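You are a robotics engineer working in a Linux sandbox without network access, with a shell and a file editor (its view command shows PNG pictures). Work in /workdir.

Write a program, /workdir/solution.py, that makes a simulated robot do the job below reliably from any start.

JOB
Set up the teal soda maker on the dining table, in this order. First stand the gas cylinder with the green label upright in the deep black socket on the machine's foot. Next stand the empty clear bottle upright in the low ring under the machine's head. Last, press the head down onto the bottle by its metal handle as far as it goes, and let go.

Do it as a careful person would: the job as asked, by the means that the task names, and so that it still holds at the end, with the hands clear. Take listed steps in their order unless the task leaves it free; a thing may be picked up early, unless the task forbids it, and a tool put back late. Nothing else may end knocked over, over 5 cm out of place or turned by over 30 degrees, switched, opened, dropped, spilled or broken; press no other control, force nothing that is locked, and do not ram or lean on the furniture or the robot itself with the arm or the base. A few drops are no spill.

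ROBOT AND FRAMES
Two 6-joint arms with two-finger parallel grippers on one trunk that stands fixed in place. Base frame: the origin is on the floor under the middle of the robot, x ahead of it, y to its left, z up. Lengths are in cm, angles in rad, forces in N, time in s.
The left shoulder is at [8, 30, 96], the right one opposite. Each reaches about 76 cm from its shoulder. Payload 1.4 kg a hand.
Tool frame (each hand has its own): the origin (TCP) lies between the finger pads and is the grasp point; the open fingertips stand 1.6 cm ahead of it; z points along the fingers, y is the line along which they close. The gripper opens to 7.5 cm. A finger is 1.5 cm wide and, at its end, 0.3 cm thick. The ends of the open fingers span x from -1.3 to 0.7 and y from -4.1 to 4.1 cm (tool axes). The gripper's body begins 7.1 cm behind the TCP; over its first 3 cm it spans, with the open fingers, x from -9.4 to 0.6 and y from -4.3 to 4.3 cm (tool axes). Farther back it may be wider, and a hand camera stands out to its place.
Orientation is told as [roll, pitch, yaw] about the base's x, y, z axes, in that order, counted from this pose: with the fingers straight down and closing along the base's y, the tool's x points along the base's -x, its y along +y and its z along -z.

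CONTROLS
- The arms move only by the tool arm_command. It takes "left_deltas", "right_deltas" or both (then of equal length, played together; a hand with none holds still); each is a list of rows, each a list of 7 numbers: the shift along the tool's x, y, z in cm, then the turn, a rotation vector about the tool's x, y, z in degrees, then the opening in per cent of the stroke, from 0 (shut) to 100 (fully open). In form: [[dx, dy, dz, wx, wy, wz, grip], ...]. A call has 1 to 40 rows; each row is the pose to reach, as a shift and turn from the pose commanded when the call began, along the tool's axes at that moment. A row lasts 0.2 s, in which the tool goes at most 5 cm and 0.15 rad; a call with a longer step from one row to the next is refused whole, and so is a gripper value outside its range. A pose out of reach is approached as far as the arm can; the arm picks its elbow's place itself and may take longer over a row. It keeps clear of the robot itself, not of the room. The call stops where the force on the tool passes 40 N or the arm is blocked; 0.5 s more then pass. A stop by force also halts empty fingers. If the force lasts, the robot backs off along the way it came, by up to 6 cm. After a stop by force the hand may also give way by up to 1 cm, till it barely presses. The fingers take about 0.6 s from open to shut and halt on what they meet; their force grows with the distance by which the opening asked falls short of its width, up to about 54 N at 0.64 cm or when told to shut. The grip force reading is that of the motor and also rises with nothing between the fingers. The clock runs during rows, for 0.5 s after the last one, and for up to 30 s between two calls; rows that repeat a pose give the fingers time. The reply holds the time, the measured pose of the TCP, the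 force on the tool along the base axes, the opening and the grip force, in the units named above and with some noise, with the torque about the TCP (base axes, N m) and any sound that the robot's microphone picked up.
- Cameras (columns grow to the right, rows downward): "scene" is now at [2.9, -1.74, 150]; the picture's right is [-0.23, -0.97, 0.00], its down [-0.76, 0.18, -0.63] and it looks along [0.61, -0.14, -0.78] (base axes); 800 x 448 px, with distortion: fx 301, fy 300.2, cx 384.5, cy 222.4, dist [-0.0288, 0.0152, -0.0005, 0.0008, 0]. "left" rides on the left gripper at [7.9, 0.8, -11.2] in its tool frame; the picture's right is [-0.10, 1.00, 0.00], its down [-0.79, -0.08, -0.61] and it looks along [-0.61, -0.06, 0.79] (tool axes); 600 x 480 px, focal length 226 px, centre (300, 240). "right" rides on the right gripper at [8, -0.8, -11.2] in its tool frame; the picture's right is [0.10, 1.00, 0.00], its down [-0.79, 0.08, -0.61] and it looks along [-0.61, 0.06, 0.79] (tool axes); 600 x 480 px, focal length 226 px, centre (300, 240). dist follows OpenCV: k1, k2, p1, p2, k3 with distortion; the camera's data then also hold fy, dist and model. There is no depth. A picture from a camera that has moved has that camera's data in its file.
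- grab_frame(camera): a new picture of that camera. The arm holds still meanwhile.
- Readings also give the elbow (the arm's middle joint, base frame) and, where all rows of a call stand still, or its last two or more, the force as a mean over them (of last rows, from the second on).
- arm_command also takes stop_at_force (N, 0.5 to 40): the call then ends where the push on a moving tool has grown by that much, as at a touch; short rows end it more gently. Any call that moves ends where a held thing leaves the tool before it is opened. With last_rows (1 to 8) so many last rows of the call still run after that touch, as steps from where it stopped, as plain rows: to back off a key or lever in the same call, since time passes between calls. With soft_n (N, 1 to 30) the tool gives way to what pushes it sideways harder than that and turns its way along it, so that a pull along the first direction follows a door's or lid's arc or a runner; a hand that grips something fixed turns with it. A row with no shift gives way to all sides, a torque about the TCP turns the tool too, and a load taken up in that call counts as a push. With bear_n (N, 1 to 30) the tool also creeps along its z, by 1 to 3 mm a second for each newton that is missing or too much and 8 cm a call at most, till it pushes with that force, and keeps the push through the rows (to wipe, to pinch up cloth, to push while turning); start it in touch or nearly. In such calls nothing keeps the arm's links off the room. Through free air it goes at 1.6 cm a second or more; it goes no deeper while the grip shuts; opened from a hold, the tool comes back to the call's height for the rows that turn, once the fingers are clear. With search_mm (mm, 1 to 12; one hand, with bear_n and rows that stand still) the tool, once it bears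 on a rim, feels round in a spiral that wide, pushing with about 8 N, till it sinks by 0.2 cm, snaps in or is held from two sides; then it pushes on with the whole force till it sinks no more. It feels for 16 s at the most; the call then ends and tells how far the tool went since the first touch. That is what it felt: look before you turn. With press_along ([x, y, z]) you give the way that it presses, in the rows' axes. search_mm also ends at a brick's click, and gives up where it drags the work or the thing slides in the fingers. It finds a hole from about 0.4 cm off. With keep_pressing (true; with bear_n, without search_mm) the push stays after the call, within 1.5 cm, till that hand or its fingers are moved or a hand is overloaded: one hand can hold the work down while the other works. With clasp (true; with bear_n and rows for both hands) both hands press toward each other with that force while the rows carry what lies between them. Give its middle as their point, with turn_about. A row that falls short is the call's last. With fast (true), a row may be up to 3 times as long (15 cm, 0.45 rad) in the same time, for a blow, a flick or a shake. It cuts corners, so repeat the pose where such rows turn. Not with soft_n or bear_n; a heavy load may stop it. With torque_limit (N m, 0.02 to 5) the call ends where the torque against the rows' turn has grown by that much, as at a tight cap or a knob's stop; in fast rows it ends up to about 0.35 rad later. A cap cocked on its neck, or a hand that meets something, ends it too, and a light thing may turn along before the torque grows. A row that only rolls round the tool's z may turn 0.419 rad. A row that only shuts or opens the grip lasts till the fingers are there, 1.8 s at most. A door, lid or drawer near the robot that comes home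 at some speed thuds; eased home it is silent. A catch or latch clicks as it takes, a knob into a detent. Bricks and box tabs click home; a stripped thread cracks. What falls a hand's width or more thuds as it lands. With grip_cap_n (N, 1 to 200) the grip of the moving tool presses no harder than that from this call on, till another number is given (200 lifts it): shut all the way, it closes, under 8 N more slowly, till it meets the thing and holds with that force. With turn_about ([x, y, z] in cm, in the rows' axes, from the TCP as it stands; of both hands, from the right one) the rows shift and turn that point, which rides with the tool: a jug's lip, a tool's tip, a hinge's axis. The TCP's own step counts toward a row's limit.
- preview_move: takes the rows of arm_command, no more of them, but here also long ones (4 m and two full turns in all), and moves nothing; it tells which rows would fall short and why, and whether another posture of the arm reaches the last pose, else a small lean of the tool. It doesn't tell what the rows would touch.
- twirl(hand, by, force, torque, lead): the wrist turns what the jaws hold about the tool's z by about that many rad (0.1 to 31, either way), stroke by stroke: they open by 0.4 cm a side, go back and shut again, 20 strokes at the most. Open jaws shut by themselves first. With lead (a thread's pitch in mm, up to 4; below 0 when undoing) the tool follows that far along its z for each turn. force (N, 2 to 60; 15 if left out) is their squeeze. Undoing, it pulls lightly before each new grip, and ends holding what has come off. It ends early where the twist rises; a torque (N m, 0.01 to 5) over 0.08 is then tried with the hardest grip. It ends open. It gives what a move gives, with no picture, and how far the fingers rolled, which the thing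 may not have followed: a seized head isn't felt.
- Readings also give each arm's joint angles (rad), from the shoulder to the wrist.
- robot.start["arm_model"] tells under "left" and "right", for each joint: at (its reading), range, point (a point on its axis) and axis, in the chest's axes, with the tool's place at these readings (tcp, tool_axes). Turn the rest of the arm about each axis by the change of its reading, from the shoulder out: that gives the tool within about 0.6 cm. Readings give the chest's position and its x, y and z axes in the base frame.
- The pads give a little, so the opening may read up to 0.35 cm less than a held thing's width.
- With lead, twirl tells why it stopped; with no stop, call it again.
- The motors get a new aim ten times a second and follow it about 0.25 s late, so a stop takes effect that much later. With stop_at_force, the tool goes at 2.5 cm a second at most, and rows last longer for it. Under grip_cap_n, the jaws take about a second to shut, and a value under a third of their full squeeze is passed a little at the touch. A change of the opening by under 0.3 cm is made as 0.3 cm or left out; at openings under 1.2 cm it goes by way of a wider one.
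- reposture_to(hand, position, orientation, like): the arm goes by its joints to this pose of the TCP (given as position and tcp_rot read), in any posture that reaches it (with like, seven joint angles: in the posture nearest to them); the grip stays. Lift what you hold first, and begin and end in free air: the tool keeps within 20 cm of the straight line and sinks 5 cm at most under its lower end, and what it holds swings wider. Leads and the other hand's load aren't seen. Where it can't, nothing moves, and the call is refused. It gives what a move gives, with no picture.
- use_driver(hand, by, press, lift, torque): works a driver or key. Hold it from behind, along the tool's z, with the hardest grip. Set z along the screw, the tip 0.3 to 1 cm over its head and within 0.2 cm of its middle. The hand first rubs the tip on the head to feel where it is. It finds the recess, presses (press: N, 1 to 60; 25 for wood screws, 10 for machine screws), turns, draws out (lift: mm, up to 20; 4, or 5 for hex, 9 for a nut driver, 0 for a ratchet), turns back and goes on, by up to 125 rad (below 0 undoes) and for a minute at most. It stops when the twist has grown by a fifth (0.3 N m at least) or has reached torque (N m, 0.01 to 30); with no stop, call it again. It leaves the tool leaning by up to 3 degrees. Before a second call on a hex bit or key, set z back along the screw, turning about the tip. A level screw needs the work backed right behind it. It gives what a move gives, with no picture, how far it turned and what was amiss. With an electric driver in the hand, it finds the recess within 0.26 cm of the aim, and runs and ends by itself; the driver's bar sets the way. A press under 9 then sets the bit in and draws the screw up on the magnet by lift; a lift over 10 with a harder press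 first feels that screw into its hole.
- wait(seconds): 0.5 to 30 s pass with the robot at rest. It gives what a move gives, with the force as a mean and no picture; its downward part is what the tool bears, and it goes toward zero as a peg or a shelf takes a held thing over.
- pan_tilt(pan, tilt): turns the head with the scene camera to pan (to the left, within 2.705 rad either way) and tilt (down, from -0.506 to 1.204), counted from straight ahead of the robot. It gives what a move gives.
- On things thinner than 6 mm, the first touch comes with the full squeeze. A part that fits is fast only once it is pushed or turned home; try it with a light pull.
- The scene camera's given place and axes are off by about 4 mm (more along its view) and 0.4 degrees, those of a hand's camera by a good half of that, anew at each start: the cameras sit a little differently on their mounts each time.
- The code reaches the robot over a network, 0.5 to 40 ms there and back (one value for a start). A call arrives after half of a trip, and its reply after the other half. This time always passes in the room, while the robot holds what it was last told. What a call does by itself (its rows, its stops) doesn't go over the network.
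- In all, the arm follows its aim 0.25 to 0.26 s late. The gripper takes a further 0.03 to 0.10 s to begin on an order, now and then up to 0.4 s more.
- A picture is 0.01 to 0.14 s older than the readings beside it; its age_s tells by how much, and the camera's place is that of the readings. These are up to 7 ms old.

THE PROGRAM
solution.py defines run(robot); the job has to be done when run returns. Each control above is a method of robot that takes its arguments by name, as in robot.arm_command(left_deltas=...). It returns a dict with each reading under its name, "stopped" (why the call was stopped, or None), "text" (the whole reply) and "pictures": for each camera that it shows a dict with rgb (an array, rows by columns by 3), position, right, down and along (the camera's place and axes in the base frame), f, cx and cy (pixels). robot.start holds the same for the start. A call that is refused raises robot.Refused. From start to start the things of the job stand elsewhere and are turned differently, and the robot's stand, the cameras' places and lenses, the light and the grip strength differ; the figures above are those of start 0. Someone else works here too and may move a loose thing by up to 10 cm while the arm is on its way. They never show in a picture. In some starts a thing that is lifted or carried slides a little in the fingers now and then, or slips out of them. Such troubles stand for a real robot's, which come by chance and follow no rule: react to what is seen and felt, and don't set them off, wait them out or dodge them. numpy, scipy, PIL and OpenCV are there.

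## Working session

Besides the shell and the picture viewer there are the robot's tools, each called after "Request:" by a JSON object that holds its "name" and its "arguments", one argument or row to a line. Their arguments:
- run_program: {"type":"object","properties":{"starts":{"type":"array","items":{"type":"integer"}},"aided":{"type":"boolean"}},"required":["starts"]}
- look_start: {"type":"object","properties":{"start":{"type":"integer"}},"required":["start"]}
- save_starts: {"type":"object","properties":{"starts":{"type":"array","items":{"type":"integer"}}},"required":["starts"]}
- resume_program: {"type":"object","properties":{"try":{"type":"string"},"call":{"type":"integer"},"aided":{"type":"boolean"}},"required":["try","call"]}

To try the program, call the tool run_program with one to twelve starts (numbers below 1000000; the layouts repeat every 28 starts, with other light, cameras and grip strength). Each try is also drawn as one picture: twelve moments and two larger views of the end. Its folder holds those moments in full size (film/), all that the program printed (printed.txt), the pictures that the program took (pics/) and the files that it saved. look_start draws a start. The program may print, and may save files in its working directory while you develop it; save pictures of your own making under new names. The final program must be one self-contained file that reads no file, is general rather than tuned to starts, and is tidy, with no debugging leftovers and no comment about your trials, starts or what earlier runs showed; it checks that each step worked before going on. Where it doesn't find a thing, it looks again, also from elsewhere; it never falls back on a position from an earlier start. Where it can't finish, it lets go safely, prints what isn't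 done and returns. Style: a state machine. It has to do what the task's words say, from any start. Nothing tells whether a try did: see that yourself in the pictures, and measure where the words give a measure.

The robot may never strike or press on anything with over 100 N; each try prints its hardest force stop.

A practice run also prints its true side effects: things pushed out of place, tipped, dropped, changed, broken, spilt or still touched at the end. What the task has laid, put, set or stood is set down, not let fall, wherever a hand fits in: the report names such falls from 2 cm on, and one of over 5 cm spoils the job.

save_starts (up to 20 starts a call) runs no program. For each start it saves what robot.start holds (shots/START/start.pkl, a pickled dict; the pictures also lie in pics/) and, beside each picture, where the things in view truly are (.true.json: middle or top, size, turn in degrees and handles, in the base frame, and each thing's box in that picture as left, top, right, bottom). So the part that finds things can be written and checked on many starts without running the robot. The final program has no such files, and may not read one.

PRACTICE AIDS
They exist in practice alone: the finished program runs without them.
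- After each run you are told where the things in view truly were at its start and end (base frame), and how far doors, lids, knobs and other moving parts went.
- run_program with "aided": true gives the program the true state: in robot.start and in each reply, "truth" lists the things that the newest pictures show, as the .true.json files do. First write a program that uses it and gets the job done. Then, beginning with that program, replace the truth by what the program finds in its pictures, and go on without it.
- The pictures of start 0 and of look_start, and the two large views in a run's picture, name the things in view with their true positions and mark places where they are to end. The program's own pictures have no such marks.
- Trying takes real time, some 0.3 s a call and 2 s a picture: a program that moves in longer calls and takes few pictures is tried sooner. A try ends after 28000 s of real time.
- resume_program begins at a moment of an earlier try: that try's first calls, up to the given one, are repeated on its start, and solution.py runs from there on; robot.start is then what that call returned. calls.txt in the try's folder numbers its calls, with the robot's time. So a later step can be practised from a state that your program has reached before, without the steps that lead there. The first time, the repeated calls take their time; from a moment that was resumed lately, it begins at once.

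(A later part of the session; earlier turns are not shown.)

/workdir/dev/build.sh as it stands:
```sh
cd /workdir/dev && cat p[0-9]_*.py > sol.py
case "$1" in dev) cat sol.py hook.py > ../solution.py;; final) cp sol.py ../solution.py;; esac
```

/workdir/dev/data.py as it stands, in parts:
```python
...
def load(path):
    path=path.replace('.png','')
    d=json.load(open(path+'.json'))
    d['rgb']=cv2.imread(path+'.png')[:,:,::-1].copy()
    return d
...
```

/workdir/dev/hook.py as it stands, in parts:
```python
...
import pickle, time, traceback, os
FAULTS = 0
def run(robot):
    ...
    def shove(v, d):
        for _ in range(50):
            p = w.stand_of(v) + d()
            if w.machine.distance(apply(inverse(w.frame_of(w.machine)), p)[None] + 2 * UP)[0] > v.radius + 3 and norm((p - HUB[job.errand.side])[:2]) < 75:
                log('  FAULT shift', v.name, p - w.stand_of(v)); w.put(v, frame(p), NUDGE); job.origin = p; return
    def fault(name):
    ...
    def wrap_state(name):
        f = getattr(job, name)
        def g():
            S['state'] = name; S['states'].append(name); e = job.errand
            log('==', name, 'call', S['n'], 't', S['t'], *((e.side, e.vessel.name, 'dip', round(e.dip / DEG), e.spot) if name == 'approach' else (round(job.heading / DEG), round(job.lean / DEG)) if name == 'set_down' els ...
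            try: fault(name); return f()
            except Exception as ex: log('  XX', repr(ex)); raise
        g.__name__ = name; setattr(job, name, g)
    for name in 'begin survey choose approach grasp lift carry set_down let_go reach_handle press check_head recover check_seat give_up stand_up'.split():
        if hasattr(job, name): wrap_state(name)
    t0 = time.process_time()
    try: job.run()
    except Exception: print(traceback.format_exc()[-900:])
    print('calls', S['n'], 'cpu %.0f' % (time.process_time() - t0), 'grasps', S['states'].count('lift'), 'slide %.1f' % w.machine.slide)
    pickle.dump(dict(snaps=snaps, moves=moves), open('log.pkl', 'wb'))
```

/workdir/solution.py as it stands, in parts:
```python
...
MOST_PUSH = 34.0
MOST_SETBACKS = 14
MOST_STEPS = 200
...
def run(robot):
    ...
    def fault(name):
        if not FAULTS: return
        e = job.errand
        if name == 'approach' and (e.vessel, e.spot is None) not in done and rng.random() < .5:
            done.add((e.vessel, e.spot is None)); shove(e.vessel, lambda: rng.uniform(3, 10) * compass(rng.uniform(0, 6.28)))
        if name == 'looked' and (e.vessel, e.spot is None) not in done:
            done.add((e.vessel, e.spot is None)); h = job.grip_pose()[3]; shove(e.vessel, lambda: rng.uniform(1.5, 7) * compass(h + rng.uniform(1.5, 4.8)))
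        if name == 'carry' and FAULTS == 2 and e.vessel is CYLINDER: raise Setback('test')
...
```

Request:
{"name": "run_program", "arguments": {
  "starts": [29,30,32,33,35,36],
  "aided": true
}}

```text
start 29: the program crashed; ended at 0 s after 0 calls; force stops 0; side effects: soda head was not taken as far as it goes; picture: runs/015_start29/film.png
truly, at the start (base frame, cm): gas cylinder middle [71.9, -18.0, 88.5], turned -90.0 degrees; gas cylinder bay top [44.8, -4.0, 78.2], turned 180.0 degrees; soda bottle middle [31.8, -18.8, 88.5], turned 117.0 degrees; soda bottle seat top [60.5, -4.0, 78.2], turned 180.0 degrees; soda maker head middle [52.7, -3.2, 118.7], slid to 0.09 (shut 0.0, open 13.1); soda maker middle [53.0, -4.0, 99.7], turned 180.0 degrees; ballpoint pen middle [74.2, -7.2, 76.5], turned -42.0 degrees; dining chair middle [62.0, -20.0, 42.4], turned 180.0 degrees
truly, at the end (base frame, cm): gas cylinder middle [71.9, -18.0, 88.5], turned -90.0 degrees; gas cylinder bay top [44.8, -4.0, 78.2], turned 180.0 degrees; soda bottle middle [31.8, -18.8, 88.5], turned 117.0 degrees; soda bottle seat top [60.5, -4.0, 78.2], turned 180.0 degrees; soda maker head middle [52.7, -3.2, 118.7], slid to 0.09 (shut 0.0, open 13.1); soda maker middle [53.0, -4.0, 99.7], turned 180.0 degrees; ballpoint pen middle [74.2, -7.2, 76.5], turned -42.0 degrees; dining chair middle [62.0, -20.0, 42.4], turned 180.0 degrees
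truly, parts that move: soda maker head slides from 0 (shut) to 131 (open) mm: 0.9 at the start, 0.9 to 0.9 on the way, 0.9 at the end
Traceback (most recent call last):
  File "solution.py", line 1942, in run
    job = _Job(R()); w = job.world
          ^^^^
NameError: name '_Job' is not defined. Did you mean: 'Job'?

start 30: the program crashed; ended at 0 s after 0 calls; force stops 0; side effects: soda head was not taken as far as it goes; picture: runs/015_start30/film.png
truly, at the start (base frame, cm): gas cylinder middle [76.9, -8.0, 88.5], turned -90.0 degrees; gas cylinder bay top [49.8, 6.0, 78.2], turned 180.0 degrees; soda bottle middle [35.4, -15.9, 88.5], turned 89.0 degrees; soda maker head middle [57.7, 6.8, 118.7], slid to 0.09 (shut 0.0, open 13.1); soda maker middle [58.0, 6.0, 99.7], turned 180.0 degrees
truly, at the end (base frame, cm): gas cylinder middle [76.9, -8.0, 88.5], turned -90.0 degrees; gas cylinder bay top [49.8, 6.0, 78.2], turned 180.0 degrees; soda bottle middle [35.4, -15.9, 88.5], turned 89.0 degrees; soda maker head middle [57.7, 6.8, 118.7], slid to 0.09 (shut 0.0, open 13.1); soda maker middle [58.0, 6.0, 99.7], turned 180.0 degrees
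truly, parts that move: soda maker head slides from 0 (shut) to 131 (open) mm: 0.9 at the start, 0.9 to 0.9 on the way, 0.9 at the end
Traceback (most recent call last):
  File "solution.py", line 1942, in run
    job = _Job(R()); w = job.world
          ^^^^
NameError: name '_Job' is not defined. Did you mean: 'Job'?

start 32: the program crashed; ended at 0 s after 0 calls; force stops 0; side effects: soda head was not taken as far as it goes; picture: runs/015_start32/film.png
truly, at the start (base frame, cm): gas cylinder middle [71.9, -13.0, 88.5], turned -90.0 degrees; gas cylinder bay top [44.8, 1.0, 78.2], turned 180.0 degrees; soda bottle middle [30.7, -7.7, 88.5], turned -19.0 degrees; soda bottle seat top [60.5, 1.0, 78.2], turned 180.0 degrees; soda maker head middle [52.7, 1.8, 118.7], slid to 0.09 (shut 0.0, open 13.1); soda maker middle [53.0, 1.0, 99.7], turned 180.0 degrees; dining chair middle [62.0, -15.0, 42.4], turned 180.0 degrees
truly, at the end (base frame, cm): gas cylinder middle [71.9, -13.0, 88.5], turned -90.0 degrees; gas cylinder bay top [44.8, 1.0, 78.2], turned 180.0 degrees; soda bottle middle [30.7, -7.7, 88.5], turned -19.0 degrees; soda bottle seat top [60.5, 1.0, 78.2], turned 180.0 degrees; soda maker head middle [52.7, 1.8, 118.7], slid to 0.09 (shut 0.0, open 13.1); soda maker middle [53.0, 1.0, 99.7], turned 180.0 degrees; dining chair middle [62.0, -15.0, 42.4], turned 180.0 degrees
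truly, parts that move: soda maker head slides from 0 (shut) to 131 (open) mm: 0.9 at the start, 0.9 to 0.9 on the way, 0.9 at the end
Traceback (most recent call last):
  File "solution.py", line 1942, in run
    job = _Job(R()); w = job.world
          ^^^^
NameError: name '_Job' is not defined. Did you mean: 'Job'?

start 33: the program crashed; ended at 0 s after 0 calls; force stops 0; side effects: soda head was not taken as far as it goes; picture: runs/015_start33/film.png
truly, at the start (base frame, cm): gas cylinder middle [76.9, -13.0, 88.5], turned -90.0 degrees; gas cylinder bay top [49.8, 1.0, 78.2], turned 180.0 degrees; soda bottle middle [30.0, -9.3, 88.5], turned 2.0 degrees; soda maker head middle [57.7, 1.8, 118.7], slid to 0.09 (shut 0.0, open 13.1); soda maker middle [58.0, 1.0, 99.7], turned 180.0 degrees
truly, at the end (base frame, cm): gas cylinder middle [76.9, -13.0, 88.5], turned -90.0 degrees; gas cylinder bay top [49.8, 1.0, 78.2], turned 180.0 degrees; soda bottle middle [30.0, -9.3, 88.5], turned 2.0 degrees; soda maker head middle [57.7, 1.8, 118.7], slid to 0.09 (shut 0.0, open 13.1); soda maker middle [58.0, 1.0, 99.7], turned 180.0 degrees
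truly, parts that move: soda maker head slides from 0 (shut) to 131 (open) mm: 0.9 at the start, 0.9 to 0.9 on the way, 0.9 at the end
Traceback (most recent call last):
  File "solution.py", line 1942, in run
    job = _Job(R()); w = job.world
          ^^^^
NameError: name '_Job' is not defined. Did you mean: 'Job'?

start 35: the program crashed; ended at 0 s after 0 calls; force stops 0; side effects: soda head was not taken as far as it goes; picture: runs/015_start35/film.png
truly, at the start (base frame, cm): gas cylinder middle [76.9, -8.0, 88.5], turned -90.0 degrees; gas cylinder bay top [49.8, 6.0, 78.2], turned 180.0 degrees; soda bottle middle [31.4, -12.7, 88.5], turned -162.0 degrees; soda maker head middle [57.7, 6.8, 118.7], slid to 0.09 (shut 0.0, open 13.1); soda maker middle [58.0, 6.0, 99.7], turned 180.0 degrees
truly, at the end (base frame, cm): gas cylinder middle [76.9, -8.0, 88.5], turned -90.0 degrees; gas cylinder bay top [49.8, 6.0, 78.2], turned 180.0 degrees; soda bottle middle [31.4, -12.7, 88.5], turned -162.0 degrees; soda maker head middle [57.7, 6.8, 118.7], slid to 0.09 (shut 0.0, open 13.1); soda maker middle [58.0, 6.0, 99.7], turned 180.0 degrees
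truly, parts that move: soda maker head slides from 0 (shut) to 131 (open) mm: 0.9 at the start, 0.9 to 0.9 on the way, 0.9 at the end
Traceback (most recent call last):
  File "solution.py", line 1942, in run
    job = _Job(R()); w = job.world
          ^^^^
NameError: name '_Job' is not defined. Did you mean: 'Job'?

start 36: the program crashed; ended at 0 s after 0 calls; force stops 0; side effects: soda head was not taken as far as it goes; picture: runs/015_start36/film.png
truly, at the start (base frame, cm): gas cylinder middle [76.9, -13.0, 88.5], turned -90.0 degrees; gas cylinder bay top [49.8, 1.0, 78.2], turned 180.0 degrees; soda bottle middle [33.9, -0.8, 88.5], turned -139.0 degrees; soda bottle seat top [65.5, 1.0, 78.2], turned 180.0 degrees; soda maker head middle [57.7, 1.8, 118.7], slid to 0.09 (shut 0.0, open 13.1); soda maker middle [58.0, 1.0, 99.7], turned 180.0 degrees
truly, at the end (base frame, cm): gas cylinder middle [76.9, -13.0, 88.5], turned -90.0 degrees; gas cylinder bay top [49.8, 1.0, 78.2], turned 180.0 degrees; soda bottle middle [33.9, -0.8, 88.5], turned -139.0 degrees; soda bottle seat top [65.5, 1.0, 78.2], turned 180.0 degrees; soda maker head middle [57.7, 1.8, 118.7], slid to 0.09 (shut 0.0, open 13.1); soda maker middle [58.0, 1.0, 99.7], turned 180.0 degrees
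truly, parts that move: soda maker head slides from 0 (shut) to 131 (open) mm: 0.9 at the start, 0.9 to 0.9 on the way, 0.9 at the end
Traceback (most recent call last):
  File "solution.py", line 1942, in run
    job = _Job(R()); w = job.world
          ^^^^
NameError: name '_Job' is not defined. Did you mean: 'Job'?
```

```bash
cd /workdir/dev && sed -i 's/_Job(R())/Job(R())/' hook.py && sh build.sh dev; sed -i 's/^FAULTS = 0/FAULTS = 1/' ../solution.py; python -m pyflakes ../solution.py 2>&1 | head; cat > smoke.py <<'EOF'
import runpy,pickle,os
os.chdir('/tmp')
class R:
    start=pickle.load(open('/workdir/shots/1/start.pkl','rb')); Refused=KeyError
    def pan_tilt(s,**k): return dict(s.start,text='')
    wait=grab_frame=pan_tilt
    def arm_command(s,**k): raise SystemExit('smoke ok')
runpy.run_path('/workdir/solution.py')['run'](R())
EOF
python smoke.py
```

```text
python3.13: No module named pyflakessmoke ok
```

Request:
{"name": "run_program", "arguments": {
  "starts": [29,30,32,33,35,36],
  "aided": true
}}

```text
start 29: the program ran to its end; ended at 418 s after 326 calls; force stops 0; side effects: none; picture: runs/016_start29/film.png
truly, at the start (base frame, cm): gas cylinder middle [71.9, -18.0, 88.5], turned -90.0 degrees; gas cylinder bay top [44.8, -4.0, 78.2], turned 180.0 degrees; soda bottle middle [31.8, -18.8, 88.5], turned 117.0 degrees; soda bottle seat top [60.5, -4.0, 78.2], turned 180.0 degrees; soda maker head middle [52.7, -3.2, 118.7], slid to 0.09 (shut 0.0, open 13.1); soda maker middle [53.0, -4.0, 99.7], turned 180.0 degrees; ballpoint pen middle [74.2, -7.2, 76.5], turned -42.0 degrees; dining chair middle [62.0, -20.0, 42.4], turned 180.0 degrees
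truly, at the end (base frame, cm): gas cylinder middle [44.8, -3.9, 90.7], turned -136.0 degrees; gas cylinder bay top [44.8, -4.0, 78.2], turned -180.0 degrees; soda bottle middle [60.3, -3.3, 90.7], turned 101.0 degrees; soda bottle seat top [60.5, -4.0, 78.2], turned -180.0 degrees; soda maker head middle [52.7, -3.2, 105.7], slid to 13.1 (shut 0.0, open 13.1); soda maker middle [53.0, -4.0, 99.7], turned -180.0 degrees; fizz key middle [60.5, -3.6, 107.9], slid to -0.0 (shut 0.0, open 0.3)
truly, parts that move: soda maker head slides from 0 (shut) to 131 (open) mm: 0.9 at the start, 0.9 to 131 on the way, 131 at the end; fizz key slides from 0 (shut) to 3 (open) mm: -0 at the start, -0 to -0 on the way, -0 at the end
Done.
calls 326 cpu 53 grasps 3 slide 13.0

start 30: the program ran to its end; ended at 526 s after 409 calls; force stops 0; side effects: none; picture: runs/016_start30/film.png
truly, at the start (base frame, cm): gas cylinder middle [76.9, -8.0, 88.5], turned -90.0 degrees; gas cylinder bay top [49.8, 6.0, 78.2], turned 180.0 degrees; soda bottle middle [35.4, -15.9, 88.5], turned 89.0 degrees; soda maker head middle [57.7, 6.8, 118.7], slid to 0.09 (shut 0.0, open 13.1); soda maker middle [58.0, 6.0, 99.7], turned 180.0 degrees
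truly, at the end (base frame, cm): gas cylinder middle [49.8, 6.1, 90.7], turned -66.0 degrees; gas cylinder bay top [49.8, 6.0, 78.2], turned -180.0 degrees; soda bottle middle [65.3, 6.4, 90.7], turned 74.0 degrees; soda bottle seat top [65.5, 6.0, 78.2], turned -180.0 degrees; soda maker head middle [57.7, 6.8, 105.7], slid to 13.1 (shut 0.0, open 13.1); soda maker middle [58.0, 6.0, 99.7], turned -180.0 degrees; fizz key middle [65.5, 6.4, 107.9], slid to -0.0 (shut 0.0, open 0.3)
truly, parts that move: soda maker head slides from 0 (shut) to 131 (open) mm: 0.9 at the start, 0.9 to 131 on the way, 131 at the end; fizz key slides from 0 (shut) to 3 (open) mm: -0 at the start, -0 to -0 on the way, -0 at the end
Done.
calls 409 cpu 68 grasps 5 slide 13.0

start 32: the program ran to its end; ended at 496 s after 387 calls; force stops 0; side effects: none; picture: runs/016_start32/film.png
truly, at the start (base frame, cm): gas cylinder middle [71.9, -13.0, 88.5], turned -90.0 degrees; gas cylinder bay top [44.8, 1.0, 78.2], turned 180.0 degrees; soda bottle middle [30.7, -7.7, 88.5], turned -19.0 degrees; soda bottle seat top [60.5, 1.0, 78.2], turned 180.0 degrees; soda maker head middle [52.7, 1.8, 118.7], slid to 0.09 (shut 0.0, open 13.1); soda maker middle [53.0, 1.0, 99.7], turned 180.0 degrees; dining chair middle [62.0, -15.0, 42.4], turned 180.0 degrees
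truly, at the end (base frame, cm): gas cylinder middle [44.8, 1.0, 90.7], turned -133.0 degrees; gas cylinder bay top [44.8, 1.0, 78.2], turned 180.0 degrees; soda bottle middle [60.6, 1.1, 90.7], turned -33.0 degrees; soda bottle seat top [60.5, 1.0, 78.2], turned 180.0 degrees; soda maker head middle [52.7, 1.8, 105.7], slid to 13.1 (shut 0.0, open 13.1); soda maker middle [53.0, 1.0, 99.7], turned 180.0 degrees; fizz key middle [60.5, 1.4, 107.9], slid to -0.0 (shut 0.0, open 0.3)
truly, parts that move: soda maker head slides from 0 (shut) to 131 (open) mm: 0.9 at the start, 0.9 to 131 on the way, 131 at the end; fizz key slides from 0 (shut) to 3 (open) mm: -0 at the start, -0 to -0 on the way, -0 at the end
Done.
calls 387 cpu 65 grasps 4 slide 13.0

start 33: the program ran to its end; ended at 410 s after 319 calls; force stops 0; side effects: none; picture: runs/016_start33/film.png
truly, at the start (base frame, cm): gas cylinder middle [76.9, -13.0, 88.5], turned -90.0 degrees; gas cylinder bay top [49.8, 1.0, 78.2], turned 180.0 degrees; soda bottle middle [30.0, -9.3, 88.5], turned 2.0 degrees; soda maker head middle [57.7, 1.8, 118.7], slid to 0.09 (shut 0.0, open 13.1); soda maker middle [58.0, 1.0, 99.7], turned 180.0 degrees
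truly, at the end (base frame, cm): gas cylinder middle [49.8, 0.9, 90.7], turned -132.0 degrees; gas cylinder bay top [49.8, 1.0, 78.2], turned -180.0 degrees; soda bottle middle [65.6, 1.1, 90.7], turned -17.0 degrees; soda bottle seat top [65.5, 1.0, 78.2], turned -180.0 degrees; soda maker head middle [57.7, 1.8, 105.7], slid to 13.1 (shut 0.0, open 13.1); soda maker middle [58.0, 1.0, 99.7], turned -180.0 degrees; fizz key middle [65.5, 1.4, 107.9], slid to -0.0 (shut 0.0, open 0.3)
truly, parts that move: soda maker head slides from 0 (shut) to 131 (open) mm: 0.9 at the start, 0.9 to 131 on the way, 131 at the end; fizz key slides from 0 (shut) to 3 (open) mm: -0 at the start, -0 to -0 on the way, -0 at the end
Done.
calls 319 cpu 47 grasps 3 slide 13.0

start 35: the program ran to its end; ended at 578 s after 451 calls; force stops 0; side effects: none; picture: runs/016_start35/film.png
truly, at the start (base frame, cm): gas cylinder middle [76.9, -8.0, 88.5], turned -90.0 degrees; gas cylinder bay top [49.8, 6.0, 78.2], turned 180.0 degrees; soda bottle middle [31.4, -12.7, 88.5], turned -162.0 degrees; soda maker head middle [57.7, 6.8, 118.7], slid to 0.09 (shut 0.0, open 13.1); soda maker middle [58.0, 6.0, 99.7], turned 180.0 degrees
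truly, at the end (base frame, cm): gas cylinder middle [49.8, 5.8, 90.7], turned -122.0 degrees; gas cylinder bay top [49.8, 6.0, 78.2], turned -180.0 degrees; soda bottle middle [65.5, 6.6, 90.7], turned 174.0 degrees; soda bottle seat top [65.5, 6.0, 78.2], turned -180.0 degrees; soda maker head middle [57.7, 6.8, 105.7], slid to 13.1 (shut 0.0, open 13.1); soda maker middle [58.0, 6.0, 99.7], turned -180.0 degrees; fizz key middle [65.5, 6.4, 107.9], slid to -0.0 (shut 0.0, open 0.3)
truly, parts that move: soda maker head slides from 0 (shut) to 131 (open) mm: 0.9 at the start, 0.9 to 131 on the way, 131 at the end; fizz key slides from 0 (shut) to 3 (open) mm: -0 at the start, -0 to -0 on the way, -0 at the end
lift: the gas cylinder left the right hand
lift: the gas cylinder left the right hand
Done.
calls 451 cpu 74 grasps 6 slide 13.0

start 36: the program ran to its end; ended at 422 s after 330 calls; force stops 0; side effects: none; picture: runs/016_start36/film.png
truly, at the start (base frame, cm): gas cylinder middle [76.9, -13.0, 88.5], turned -90.0 degrees; gas cylinder bay top [49.8, 1.0, 78.2], turned 180.0 degrees; soda bottle middle [33.9, -0.8, 88.5], turned -139.0 degrees; soda bottle seat top [65.5, 1.0, 78.2], turned 180.0 degrees; soda maker head middle [57.7, 1.8, 118.7], slid to 0.09 (shut 0.0, open 13.1); soda maker middle [58.0, 1.0, 99.7], turned 180.0 degrees
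truly, at the end (base frame, cm): gas cylinder middle [49.9, 1.2, 90.7], turned -133.0 degrees; gas cylinder bay top [49.8, 1.0, 78.2], turned -180.0 degrees; soda bottle middle [65.3, 0.5, 90.7], turned -166.0 degrees; soda bottle seat top [65.5, 1.0, 78.2], turned -180.0 degrees; soda maker head middle [57.7, 1.8, 105.7], slid to 13.1 (shut 0.0, open 13.1); soda maker middle [58.0, 1.0, 99.7], turned -180.0 degrees; fizz key middle [65.5, 1.4, 107.9], slid to -0.0 (shut 0.0, open 0.3)
truly, parts that move: soda maker head slides from 0 (shut) to 131 (open) mm: 0.9 at the start, 0.9 to 131 on the way, 131 at the end; fizz key slides from 0 (shut) to 3 (open) mm: -0 at the start, -0 to -0 on the way, -0 at the end
Done.
calls 330 cpu 58 grasps 3 slide 13.0
```

```bash
cd /workdir/runs && for s in 29 30 32 33 35 36; do echo "-- $s"; awk '/FAULT/{f=1; printf "%s ", $0} f&&/^==/{printf "%s ", $2} f&&/(fit|BAD|search).* (gas|bot) table/{if(($0~/gas table/)==(v=="gas")){e=$0; sub(/.*ERR/,"",e); sub(/true.*/,"",e); printf "%s:%s%s ", $1,($1=="search"?"":$2), e}} /FAULT/{v=($3=="gas")?"gas":"bot"} f&&/== lift/{f=0; print ""}' 016_start$s/log.txt | sed 's/  */ /g; s/\[ /[/g; s/ \]/]/g; s/ [-0-9.]*\]/]/g; s/FAULT shift//; s/survey/S/g; s/choose approach/A/g; s/fit://g' | cut -c1-330; done
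```

```text
-- 29
  bottle [-4.29 -7.04] BAD:0.10/157 [-4.04 -7.16] search: [0.23 -0.09] S 0.48/156 [0.24 -0.09] A 0.54/156 [0.23 -0.08] 0.54/164 [0.07 -0.46] grasp 0.50/93 [0.11 -0.48] 0.50/82 [0.06 -0.31] 0.51/69 [0.03 -0.26] lift 
  gas cylinder [-1.32 -2.42] grasp BAD:0.13/165 [-1.32 -2.3] recover search: [0.05 0.06] S 0.62/187 [0.09 0.05] A 0.62/187 [0.1 0.05] 0.58/191 [0.15 0.16] grasp 0.66/170 [0.07 0.09] 0.70/145 [-0.01 0.04] 0.60/86 [-0.07 0.1] lift 
  bottle [-7.98 -2.46] BAD:0.05/160 [-7.83 -2.49] search: [0.15 0.02] S 0.69/165 [0.15 0.02] A 0.69/165 [0.14 0.03] 0.50/164 [0.31 -0.57] grasp 0.44/86 [0.25 -0.31] 0.40/78 [0.19 -0.17] 0.44/65 [0.12 -0.1] lift 
-- 30
  bottle [-5.38 -0.85] BAD:0.04/154 [-5.08 -0.92] search: [0.29 -0.02] S 0.64/159 [0.34 -0.02] A 0.65/159 [0.33 -0.01] 0.59/162 [0.68 -0.17] grasp 0.58/94 [0.79 -0.53] 0.56/82 [0.57 -0.63] 0.56/68 [0.49 -0.32] lift 
  gas cylinder [-4.44 -2.46] BAD:0.02/103 [-4.29 -2.34] search: [0.11 0.13] S 0.53/153 [0.12 0.13] A 0.60/175 [0.13 0.14] 0.65/192 [0.13 0.18] grasp 0.66/137 [0.16 0.2] 0.73/118 [0.2 0.22] 0.59/75 [0.21 0.26] lift 
  gas cylinder [-4.8 0.58] grasp BAD:0.04/154 [-4.73 0.54] recover search: [0.28 -0.03] S 0.45/165 [0.31 -0.03] A 0.45/165 [0.32 -0.03] 0.62/191 [0.12 -0.08] grasp 0.65/157 [0.05 -0.05] 0.56/121 [0. 0.09] 0.47/75 [-0.02 0.06] lift 
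  bottle [-1.53 0.41] grasp 0.62/77 [-0.11 0.24] 0.54/73 [-0.04 0.18] 0.44/63 [-0.03 0.16] lift 
-- 32
  bottle [8.41 -4.76] BAD:0.07/158 [8.41 -4.9] search: [0.05 -0.1] S 0.54/152 [0.07 -0.1] A 0.54/152 [0.08 -0.1] 0.52/165 [0.2 -0.88] grasp 0.60/94 [0.34 -0.9] 0.61/85 [0.5 -0.62] 0.47/69 [0.34 -0.32] lift 
  gas cylinder [-0.1 -4.5] grasp BAD:0.07/183 [0.5 -4.18] recover search: [0.13 0.01] S 0.56/187 [0.19 0.02] A 0.50/174 [0.21 0.03] 0.61/191 [0.57 0.22] grasp 0.69/176 [0.35 -0.13] 0.69/145 [0.27 -0.24] 0.56/88 [0.15 -0.3] lift 
  bottle [-4.58 -2.11] grasp BAD:0.12/84 [-3.95 -1.96] recover S search: [0.16 0.19] A 0.73/165 [0.15 0.2] 0.47/164 [0.68 0.16] grasp 0.43/84 [0.5 0.14] 0.47/77 [0.46 0.07] 0.54/65 [0.32 0.1] lift 
-- 33
  bottle [1.1 1.41] grasp 0.52/92 [0.37 -0.34] 0.58/86 [0.31 -0.55] 0.49/65 [0.16 -0.23] lift 
  gas cylinder [-0.15 -5.97] grasp BAD:0.19/156 [-0.01 -5.77] recover search: [0.01 0.08] S 0.57/187 [0.08 0.07] A 0.58/173 [0.11 0.07] 0.65/191 [0.14 0.3] grasp 0.77/156 [-0.12 0.06] 0.72/126 [-0.25 0.03] 0.68/87 [-0.22 0.02] lift 
  bottle [-1.42 2.17] grasp BAD:0.12/77 [-1.47 2.23] recover search: [0.14 0.08] S 0.72/166 [0.11 0.09] A 0.72/166 [0.09 0.1] 0.43/162 [0.28 -0.3] grasp 0.48/77 [0.18 0.04] 0.46/72 [0.29 0.09] 0.50/62 [0.12 -0.03] lift 
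-- 35
  bottle [-4.98 6.49] BAD:0.10/141 [-4.79 6.61] search: [0.15 0.13] S 0.51/153 [0.17 0.11] A 0.50/153 [0.19 0.11] 0.52/164 [-0.02 0.23] grasp 0.50/94 [-0.04 0.33] 0.49/83 [0.28 -0.53] 0.50/68 [0.21 -0.29] lift 
  gas cylinder [0.12 -4.5] BAD:0.08/38 [0.26 -4.48] BAD:0.12/189 [0.27 -4.49] S search: [0.07 -0.01] A 0.50/145 [0.11 0.01] 0.66/192 [0.09 0.08] grasp 0.69/125 [-0.02 0.02] 0.74/116 [0.09 0.09] 0.53/74 [0.05 0.14] lift 
  gas cylinder [-4.19 -0.84] BAD:0.18/139 [-3.97 -0.84] search: [0.14 -0.03] S 0.44/155 [0.15 -0.04] A 0.52/144 [0.16 -0.04] 0.67/192 [-0.07 0.01] grasp 0.72/134 [-0. 0.17] 0.69/118 [-0.01 0.19] 0.59/69 [-0. -0.01] lift 
  bottle [-0.04 -2.78] grasp BAD:0.13/86 [0.42 -2.64] recover search: [0.55 -0.3] S 0.58/165 [0.59 -0.18] A 0.55/165 [0.56 -0.15] 0.45/163 [0.39 0.24] grasp 0.47/79 [0.56 0.23] 0.41/73 [0.48 0.17] 0.41/61 [0.33 0.1] lift 
-- 36
  bottle [0.99 -4.38] BAD:0.07/153 [1.29 -4.41] search: [0.28 -0.04] S 0.58/154 [0.27 -0.04] A 0.58/154 [0.28 -0.04] 0.58/164 [-0.07 0.06] grasp 0.45/88 [-0.11 0.22] 0.45/81 [-0.02 0.31] 0.52/67 [-0.04 0.12] lift 
  gas cylinder [0.69 -6.65] grasp BAD:0.17/157 [1.1 -6.36] recover search: [0.07 0.03] S 0.54/187 [0.11 0.03] A 0.52/179 [0.13 0.03] 0.62/191 [0.04 0.31] grasp 0.75/158 [0.15 0.2] 0.71/126 [0.06 0.11] 0.64/85 [0.05 0.14] lift 
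  bottle [6.73 6.3] BAD:0.08/166 [6.71 6.46] search: [0.02 0.15] S 0.74/165 [0.01 0.16] A 0.74/165 [-0. 0.17] 0.52/164 [0.73 -0.11] grasp 0.50/78 [0.22 -0.21] 0.51/71 [0.1 -0.17] 0.54/64 [0.08 -0.15] lift 
```

```bash
cd /workdir/dev && sh build.sh dev; sed -i 's/^FAULTS = 0/FAULTS = 2/; s/^MOST_SETBACKS = 14/MOST_SETBACKS = 3/; s/if name == .looked. and/if 0 and/; s/rng.random() < .5/0/' ../solution.py; python smoke.py
```

```text
smoke ok
```

Request:
{"name": "run_program", "arguments": {
  "starts": [31],
  "aided": true
}}

```text
start 31: the program ran to its end; ended at 163 s after 124 calls; force stops 0; side effects: soda head was not taken as far as it goes; picture: runs/017_start31/film.png
truly, at the start (base frame, cm): gas cylinder middle [76.9, -13.0, 88.5], turned -90.0 degrees; gas cylinder bay top [49.8, 1.0, 78.2], turned 180.0 degrees; soda bottle middle [29.3, -9.3, 88.5], turned -123.0 degrees; soda bottle seat top [65.5, 1.0, 78.2], turned 180.0 degrees; soda maker head middle [57.7, 1.8, 118.7], slid to 0.09 (shut 0.0, open 13.1); soda maker middle [58.0, 1.0, 99.7], turned 180.0 degrees
truly, at the end (base frame, cm): gas cylinder middle [75.6, -13.1, 88.5], turned -90.0 degrees; gas cylinder bay top [49.8, 1.0, 78.2], turned 180.0 degrees; soda bottle middle [56.0, 20.8, 88.5], turned -73.0 degrees; soda maker head middle [57.7, 1.8, 118.7], slid to 0.09 (shut 0.0, open 13.1); soda maker middle [58.0, 1.0, 99.7], turned 180.0 degrees
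truly, parts that move: soda maker head slides from 0 (shut) to 131 (open) mm: 0.9 at the start, 0.9 to 0.9 on the way, 0.9 at the end; fizz key slides from 0 (shut) to 3 (open) mm: -0 at the start, -0 to -0 on the way, -0 at the end
carry: test
carry: test
carry: test
carry: test
Not done: the gas cylinder is not in its place; the bottle is not in its place; the head is not down.
calls 124 cpu 23 grasps 5 slide 0.0
```

```bash
cd /workdir/dev && sh build.sh dev; python smoke.py; cp p*.py hook.py old/
```

```text
smoke ok
```

Request:
{"name": "run_program", "arguments": {
  "starts": [43,71,99,69,97,34,37,38,39,40,42,44],
  "aided": true
}}

```text
start 43: the program ran to its end; ended at 430 s after 332 calls; force stops 0; side effects: none; picture: runs/018_start43/film.png
truly, at the start (base frame, cm): gas cylinder middle [66.4, -14.1, 88.5], turned -135.0 degrees; gas cylinder bay top [57.1, 15.0, 78.2], turned 135.0 degrees; soda bottle middle [41.1, 26.4, 88.5], turned -159.0 degrees; soda bottle seat top [68.2, 3.9, 78.2], turned 135.0 degrees; soda maker head middle [63.3, 10.0, 118.7], slid to 0.09 (shut 0.0, open 13.1); soda maker middle [62.9, 9.2, 99.7], turned 135.0 degrees; ballpoint pen middle [75.7, -8.1, 76.5], turned -87.0 degrees; dining chair middle [58.0, -8.5, 42.4], turned 135.0 degrees
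truly, at the end (base frame, cm): gas cylinder middle [56.9, 14.9, 90.7], turned -179.0 degrees; gas cylinder bay top [57.1, 15.0, 78.2], turned 135.0 degrees; soda bottle middle [67.7, 4.3, 90.7], turned 157.0 degrees; soda bottle seat top [68.2, 3.9, 78.2], turned 135.0 degrees; soda maker head middle [63.3, 10.0, 105.7], slid to 13.1 (shut 0.0, open 13.1); soda maker middle [62.9, 9.2, 99.7], turned 135.0 degrees; fizz key middle [68.5, 4.2, 107.9], slid to -0.0 (shut 0.0, open 0.3)
truly, parts that move: soda maker head slides from 0 (shut) to 131 (open) mm: 0.9 at the start, 0.9 to 131 on the way, 131 at the end; fizz key slides from 0 (shut) to 3 (open) mm: -0 at the start, -0 to -0 on the way, -0 at the end
Done.
calls 332 cpu 47 grasps 4 slide 13.0

start 71: the program ran to its end; ended at 418 s after 331 calls; force stops 0; side effects: none; picture: runs/018_start71/film.png
truly, at the start (base frame, cm): gas cylinder middle [66.4, -14.1, 88.5], turned -135.0 degrees; gas cylinder bay top [57.1, 15.0, 78.2], turned 135.0 degrees; soda bottle middle [41.1, 26.4, 88.5], turned -159.0 degrees; soda bottle seat top [68.2, 3.9, 78.2], turned 135.0 degrees; soda maker head middle [63.3, 10.0, 118.7], slid to 0.09 (shut 0.0, open 13.1); soda maker middle [62.9, 9.2, 99.7], turned 135.0 degrees; ballpoint pen middle [75.7, -8.1, 76.5], turned -87.0 degrees; dining chair middle [58.0, -8.5, 42.4], turned 135.0 degrees
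truly, at the end (base frame, cm): gas cylinder middle [57.1, 15.0, 90.7], turned -179.0 degrees; gas cylinder bay top [57.1, 15.0, 78.2], turned 135.0 degrees; soda bottle middle [67.9, 4.5, 90.7], turned 151.0 degrees; soda bottle seat top [68.2, 3.9, 78.2], turned 135.0 degrees; soda maker head middle [63.3, 10.0, 105.7], slid to 13.1 (shut 0.0, open 13.1); soda maker middle [62.9, 9.2, 99.7], turned 135.0 degrees; fizz key middle [68.5, 4.2, 107.9], slid to -0.0 (shut 0.0, open 0.3)
truly, parts that move: soda maker head slides from 0 (shut) to 131 (open) mm: 0.9 at the start, 0.9 to 131 on the way, 131 at the end; fizz key slides from 0 (shut) to 3 (open) mm: -0 at the start, -0 to -0 on the way, -0 at the end
Done.
calls 331 cpu 47 grasps 4 slide 13.0

start 99: the program ran to its end; ended at 429 s after 337 calls; force stops 0; side effects: none; picture: runs/018_start99/film.png
truly, at the start (base frame, cm): gas cylinder middle [66.4, -14.1, 88.5], turned -135.0 degrees; gas cylinder bay top [57.1, 15.0, 78.2], turned 135.0 degrees; soda bottle middle [41.1, 26.4, 88.5], turned -159.0 degrees; soda bottle seat top [68.2, 3.9, 78.2], turned 135.0 degrees; soda maker head middle [63.3, 10.0, 118.7], slid to 0.09 (shut 0.0, open 13.1); soda maker middle [62.9, 9.2, 99.7], turned 135.0 degrees; ballpoint pen middle [75.7, -8.1, 76.5], turned -87.0 degrees; dining chair middle [58.0, -8.5, 42.4], turned 135.0 degrees
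truly, at the end (base frame, cm): gas cylinder middle [57.2, 15.0, 90.7], turned -177.0 degrees; gas cylinder bay top [57.1, 15.0, 78.2], turned 135.0 degrees; soda bottle middle [67.7, 4.1, 90.7], turned 149.0 degrees; soda bottle seat top [68.2, 3.9, 78.2], turned 135.0 degrees; soda maker head middle [63.3, 10.0, 105.7], slid to 13.1 (shut 0.0, open 13.1); soda maker middle [62.9, 9.2, 99.7], turned 135.0 degrees; fizz key middle [68.5, 4.2, 107.9], slid to -0.0 (shut 0.0, open 0.3)
truly, parts that move: soda maker head slides from 0 (shut) to 131 (open) mm: 0.9 at the start, 0.9 to 131 on the way, 131 at the end; fizz key slides from 0 (shut) to 3 (open) mm: -0 at the start, -0 to -0 on the way, -0 at the end
Done.
calls 337 cpu 53 grasps 4 slide 13.0

start 69: the program ran to its end; ended at 712 s after 483 calls; force stops 0; side effects: none; picture: runs/018_start69/film.png
truly, at the start (base frame, cm): gas cylinder middle [81.9, -18.0, 88.5], turned -90.0 degrees; gas cylinder bay top [54.8, -4.0, 78.2], turned 180.0 degrees; soda bottle middle [37.8, -11.9, 88.5], turned -105.0 degrees; soda bottle seat top [70.5, -4.0, 78.2], turned 180.0 degrees; soda maker head middle [62.7, -3.2, 118.7], slid to 0.09 (shut 0.0, open 13.1); soda maker middle [63.0, -4.0, 99.7], turned 180.0 degrees
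truly, at the end (base frame, cm): gas cylinder middle [54.9, -3.8, 90.7], turned -133.0 degrees; gas cylinder bay top [54.8, -4.0, 78.2], turned 180.0 degrees; soda bottle middle [70.4, -4.1, 90.7], turned -106.0 degrees; soda bottle seat top [70.5, -4.0, 78.2], turned 180.0 degrees; soda maker head middle [62.7, -3.2, 105.7], slid to 13.1 (shut 0.0, open 13.1); soda maker middle [63.0, -4.0, 99.7], turned 180.0 degrees; fizz key middle [70.5, -3.6, 107.9], slid to -0.0 (shut 0.0, open 0.3)
truly, parts that move: soda maker head slides from 0 (shut) to 131 (open) mm: 0.9 at the start, 0.9 to 131 on the way, 131 at the end; fizz key slides from 0 (shut) to 3 (open) mm: -0 at the start, -0 to -0 on the way, -0 at the end
lift: the gas cylinder left the right hand
Done.
calls 483 cpu 193 grasps 5 slide 13.0

start 97: the program ran to its end; ended at 551 s after 440 calls; force stops 0; side effects: none; picture: runs/018_start97/film.png
truly, at the start (base frame, cm): gas cylinder middle [81.9, -18.0, 88.5], turned -90.0 degrees; gas cylinder bay top [54.8, -4.0, 78.2], turned 180.0 degrees; soda bottle middle [37.8, -11.9, 88.5], turned -105.0 degrees; soda bottle seat top [70.5, -4.0, 78.2], turned 180.0 degrees; soda maker head middle [62.7, -3.2, 118.7], slid to 0.09 (shut 0.0, open 13.1); soda maker middle [63.0, -4.0, 99.7], turned 180.0 degrees
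truly, at the end (base frame, cm): gas cylinder middle [54.7, -3.9, 90.7], turned -134.0 degrees; gas cylinder bay top [54.8, -4.0, 78.2], turned -180.0 degrees; soda bottle middle [70.7, -4.3, 90.7], turned -101.0 degrees; soda bottle seat top [70.5, -4.0, 78.2], turned -180.0 degrees; soda maker head middle [62.7, -3.2, 105.7], slid to 13.1 (shut 0.0, open 13.1); soda maker middle [63.0, -4.0, 99.7], turned -180.0 degrees; fizz key middle [70.5, -3.6, 107.9], slid to -0.0 (shut 0.0, open 0.3)
truly, parts that move: soda maker head slides from 0 (shut) to 131 (open) mm: 0.9 at the start, 0.9 to 131 on the way, 131 at the end; fizz key slides from 0 (shut) to 3 (open) mm: -0 at the start, -0 to -0 on the way, -0 at the end
carry: the bottle left the left hand
Done.
calls 440 cpu 64 grasps 6 slide 13.0

start 34: the program ran to its end; ended at 361 s after 288 calls; force stops 0; side effects: none; picture: runs/018_start34/film.png
truly, at the start (base frame, cm): gas cylinder middle [76.9, -18.0, 88.5], turned -90.0 degrees; gas cylinder bay top [49.8, -4.0, 78.2], turned 180.0 degrees; soda bottle middle [34.5, -12.0, 88.5], turned 101.0 degrees; soda bottle seat top [65.5, -4.0, 78.2], turned 180.0 degrees; soda maker head middle [57.7, -3.2, 118.7], slid to 0.09 (shut 0.0, open 13.1); soda maker middle [58.0, -4.0, 99.7], turned 180.0 degrees
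truly, at the end (base frame, cm): gas cylinder middle [50.1, -4.3, 90.7], turned -136.0 degrees; gas cylinder bay top [49.8, -4.0, 78.2], turned -180.0 degrees; soda bottle middle [65.3, -3.7, 90.7], turned 82.0 degrees; soda bottle seat top [65.5, -4.0, 78.2], turned -180.0 degrees; soda maker head middle [57.7, -3.2, 105.7], slid to 13.1 (shut 0.0, open 13.1); fizz key middle [65.5, -3.6, 107.9], slid to -0.0 (shut 0.0, open 0.3); soda maker middle [58.0, -4.0, 99.7], turned -180.0 degrees
truly, parts that move: soda maker head slides from 0 (shut) to 131 (open) mm: 0.9 at the start, 0.9 to 131 on the way, 131 at the end; fizz key slides from 0 (shut) to 3 (open) mm: -0 at the start, -0 to -0 on the way, -0 at the end
Done.
calls 288 cpu 41 grasps 3 slide 13.0

start 37: the program ran to its end; ended at 497 s after 380 calls; force stops 0; side effects: none; picture: runs/018_start37/film.png
truly, at the start (base frame, cm): gas cylinder middle [71.9, -13.0, 88.5], turned -90.0 degrees; gas cylinder bay top [44.8, 1.0, 78.2], turned 180.0 degrees; soda bottle middle [27.3, -10.5, 88.5], turned -165.0 degrees; soda bottle seat top [60.5, 1.0, 78.2], turned 180.0 degrees; soda maker head middle [52.7, 1.8, 118.7], slid to 0.09 (shut 0.0, open 13.1); soda maker middle [53.0, 1.0, 99.7], turned 180.0 degrees; dining chair middle [62.0, -15.0, 42.4], turned 180.0 degrees
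truly, at the end (base frame, cm): gas cylinder middle [44.7, 1.1, 90.7], turned -121.0 degrees; gas cylinder bay top [44.8, 1.0, 78.2], turned -180.0 degrees; soda bottle middle [60.4, 1.2, 90.7], turned -176.0 degrees; soda bottle seat top [60.5, 1.0, 78.2], turned -180.0 degrees; soda maker head middle [52.7, 1.8, 105.7], slid to 13.1 (shut 0.0, open 13.1); soda maker middle [53.0, 1.0, 99.7], turned -180.0 degrees; fizz key middle [60.5, 1.4, 107.9], slid to -0.0 (shut 0.0, open 0.3)
truly, parts that move: soda maker head slides from 0 (shut) to 131 (open) mm: 0.9 at the start, 0.9 to 131 on the way, 131 at the end; fizz key slides from 0 (shut) to 3 (open) mm: -0 at the start, -0 to -0 on the way, -0 at the end
Done.
calls 380 cpu 67 grasps 5 slide 13.0

start 38: the program ran to its end; ended at 410 s after 326 calls; force stops 0; side effects: none; picture: runs/018_start38/film.png
truly, at the start (base frame, cm): gas cylinder middle [76.9, -13.0, 88.5], turned -90.0 degrees; gas cylinder bay top [49.8, 1.0, 78.2], turned 180.0 degrees; soda bottle middle [32.6, -7.5, 88.5], turned -63.0 degrees; soda bottle seat top [65.5, 1.0, 78.2], turned 180.0 degrees; soda maker head middle [57.7, 1.8, 118.7], slid to 0.09 (shut 0.0, open 13.1); soda maker middle [58.0, 1.0, 99.7], turned 180.0 degrees
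truly, at the end (base frame, cm): gas cylinder middle [50.0, 0.8, 90.7], turned -130.0 degrees; gas cylinder bay top [49.8, 1.0, 78.2], turned -180.0 degrees; soda bottle middle [65.2, 1.2, 90.7], turned -76.0 degrees; soda bottle seat top [65.5, 1.0, 78.2], turned -180.0 degrees; soda maker head middle [57.7, 1.8, 105.7], slid to 13.1 (shut 0.0, open 13.1); soda maker middle [58.0, 1.0, 99.7], turned -180.0 degrees; fizz key middle [65.5, 1.4, 107.9], slid to -0.0 (shut 0.0, open 0.3)
truly, parts that move: soda maker head slides from 0 (shut) to 131 (open) mm: 0.9 at the start, 0.9 to 131 on the way, 131 at the end; fizz key slides from 0 (shut) to 3 (open) mm: -0 at the start, -0 to -0 on the way, -0 at the end
lift: the gas cylinder left the right hand
Done.
calls 326 cpu 46 grasps 4 slide 13.0

start 39: the program ran to its end; ended at 375 s after 295 calls; force stops 0; side effects: none; picture: runs/018_start39/film.png
truly, at the start (base frame, cm): gas cylinder middle [71.9, -18.0, 88.5], turned -90.0 degrees; gas cylinder bay top [44.8, -4.0, 78.2], turned 180.0 degrees; soda bottle middle [28.3, -9.8, 88.5], turned -101.0 degrees; soda bottle seat top [60.5, -4.0, 78.2], turned 180.0 degrees; soda maker head middle [52.7, -3.2, 118.7], slid to 0.09 (shut 0.0, open 13.1); soda maker middle [53.0, -4.0, 99.7], turned 180.0 degrees; ballpoint pen middle [74.2, -7.2, 76.5], turned -42.0 degrees; dining chair middle [62.0, -20.0, 42.4], turned 180.0 degrees
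truly, at the end (base frame, cm): gas cylinder middle [45.0, -4.1, 90.7], turned -136.0 degrees; gas cylinder bay top [44.8, -4.0, 78.2], turned -180.0 degrees; soda bottle middle [60.6, -3.6, 90.7], turned -116.0 degrees; soda bottle seat top [60.5, -4.0, 78.2], turned -180.0 degrees; soda maker head middle [52.7, -3.2, 105.7], slid to 13.1 (shut 0.0, open 13.1); soda maker middle [53.0, -4.0, 99.7], turned -180.0 degrees; fizz key middle [60.5, -3.6, 107.9], slid to -0.0 (shut 0.0, open 0.3)
truly, parts that move: soda maker head slides from 0 (shut) to 131 (open) mm: 0.9 at the start, 0.9 to 131 on the way, 131 at the end; fizz key slides from 0 (shut) to 3 (open) mm: -0 at the start, -0 to -0 on the way, -0 at the end
Done.
calls 295 cpu 40 grasps 3 slide 13.0

start 40: the program ran to its end; ended at 401 s after 314 calls; force stops 0; side effects: none; picture: runs/018_start40/film.png
truly, at the start (base frame, cm): gas cylinder middle [76.9, -8.0, 88.5], turned -90.0 degrees; gas cylinder bay top [49.8, 6.0, 78.2], turned 180.0 degrees; soda bottle middle [30.7, -6.1, 88.5], turned 139.0 degrees; soda maker head middle [57.7, 6.8, 118.7], slid to 0.09 (shut 0.0, open 13.1); soda maker middle [58.0, 6.0, 99.7], turned 180.0 degrees
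truly, at the end (base frame, cm): gas cylinder middle [49.8, 6.0, 90.7], turned -58.0 degrees; gas cylinder bay top [49.8, 6.0, 78.2], turned 180.0 degrees; soda bottle middle [65.9, 5.9, 90.7], turned 122.0 degrees; soda bottle seat top [65.5, 6.0, 78.2], turned 180.0 degrees; soda maker head middle [57.7, 6.8, 105.7], slid to 13.1 (shut 0.0, open 13.1); soda maker middle [58.0, 6.0, 99.7], turned 180.0 degrees; fizz key middle [65.5, 6.4, 107.9], slid to -0.0 (shut 0.0, open 0.3)
truly, parts that move: soda maker head slides from 0 (shut) to 131 (open) mm: 0.9 at the start, 0.9 to 131 on the way, 131 at the end; fizz key slides from 0 (shut) to 3 (open) mm: -0 at the start, -0 to -0 on the way, -0 at the end
carry: the gas cylinder left the right hand
Done.
calls 314 cpu 47 grasps 4 slide 13.0

start 42: the program ran to its end; ended at 420 s after 337 calls; force stops 0; side effects: none; picture: runs/018_start42/film.png
truly, at the start (base frame, cm): gas cylinder middle [76.9, -13.0, 88.5], turned -90.0 degrees; gas cylinder bay top [49.8, 1.0, 78.2], turned 180.0 degrees; soda bottle middle [36.0, -10.4, 88.5], turned -154.0 degrees; soda bottle seat top [65.5, 1.0, 78.2], turned 180.0 degrees; soda maker head middle [57.7, 1.8, 118.7], slid to 0.09 (shut 0.0, open 13.1); soda maker middle [58.0, 1.0, 99.7], turned 180.0 degrees
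truly, at the end (base frame, cm): gas cylinder middle [49.8, 0.6, 90.7], turned -132.0 degrees; gas cylinder bay top [49.8, 1.0, 78.2], turned -180.0 degrees; soda bottle middle [64.9, 1.1, 90.7], turned -175.0 degrees; soda bottle seat top [65.5, 1.0, 78.2], turned -180.0 degrees; soda maker head middle [57.7, 1.8, 105.7], slid to 13.1 (shut 0.0, open 13.1); soda maker middle [58.0, 1.0, 99.7], turned -180.0 degrees; fizz key middle [65.5, 1.4, 107.9], slid to -0.0 (shut 0.0, open 0.3)
truly, parts that move: soda maker head slides from 0 (shut) to 131 (open) mm: 0.9 at the start, 0.9 to 131 on the way, 131 at the end; fizz key slides from 0 (shut) to 3 (open) mm: -0 at the start, -0 to -0 on the way, -0 at the end
Done.
calls 337 cpu 50 grasps 4 slide 13.0

start 44: the program ran to its end; ended at 352 s after 283 calls; force stops 0; side effects: none; picture: runs/018_start44/film.png
truly, at the start (base frame, cm): gas cylinder middle [71.9, -18.0, 88.5], turned -90.0 degrees; gas cylinder bay top [44.8, -4.0, 78.2], turned 180.0 degrees; soda bottle middle [24.8, -20.0, 88.5], turned -13.0 degrees; soda bottle seat top [60.5, -4.0, 78.2], turned 180.0 degrees; soda maker head middle [52.7, -3.2, 118.7], slid to 0.09 (shut 0.0, open 13.1); soda maker middle [53.0, -4.0, 99.7], turned 180.0 degrees; ballpoint pen middle [74.2, -7.2, 76.5], turned -42.0 degrees; dining chair middle [62.0, -20.0, 42.4], turned 180.0 degrees
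truly, at the end (base frame, cm): gas cylinder middle [44.9, -4.0, 90.7], turned -136.0 degrees; gas cylinder bay top [44.8, -4.0, 78.2], turned -180.0 degrees; soda bottle middle [60.6, -3.3, 90.7], turned -4.0 degrees; soda bottle seat top [60.5, -4.0, 78.2], turned -180.0 degrees; soda maker head middle [52.7, -3.2, 105.7], slid to 13.1 (shut 0.0, open 13.1); soda maker middle [53.0, -4.0, 99.7], turned -180.0 degrees; fizz key middle [60.5, -3.6, 107.9], slid to -0.0 (shut 0.0, open 0.3)
truly, parts that move: soda maker head slides from 0 (shut) to 131 (open) mm: 0.9 at the start, 0.9 to 131 on the way, 131 at the end; fizz key slides from 0 (shut) to 3 (open) mm: -0 at the start, -0 to -0 on the way, -0 at the end
Done.
calls 283 cpu 40 grasps 3 slide 13.0
```

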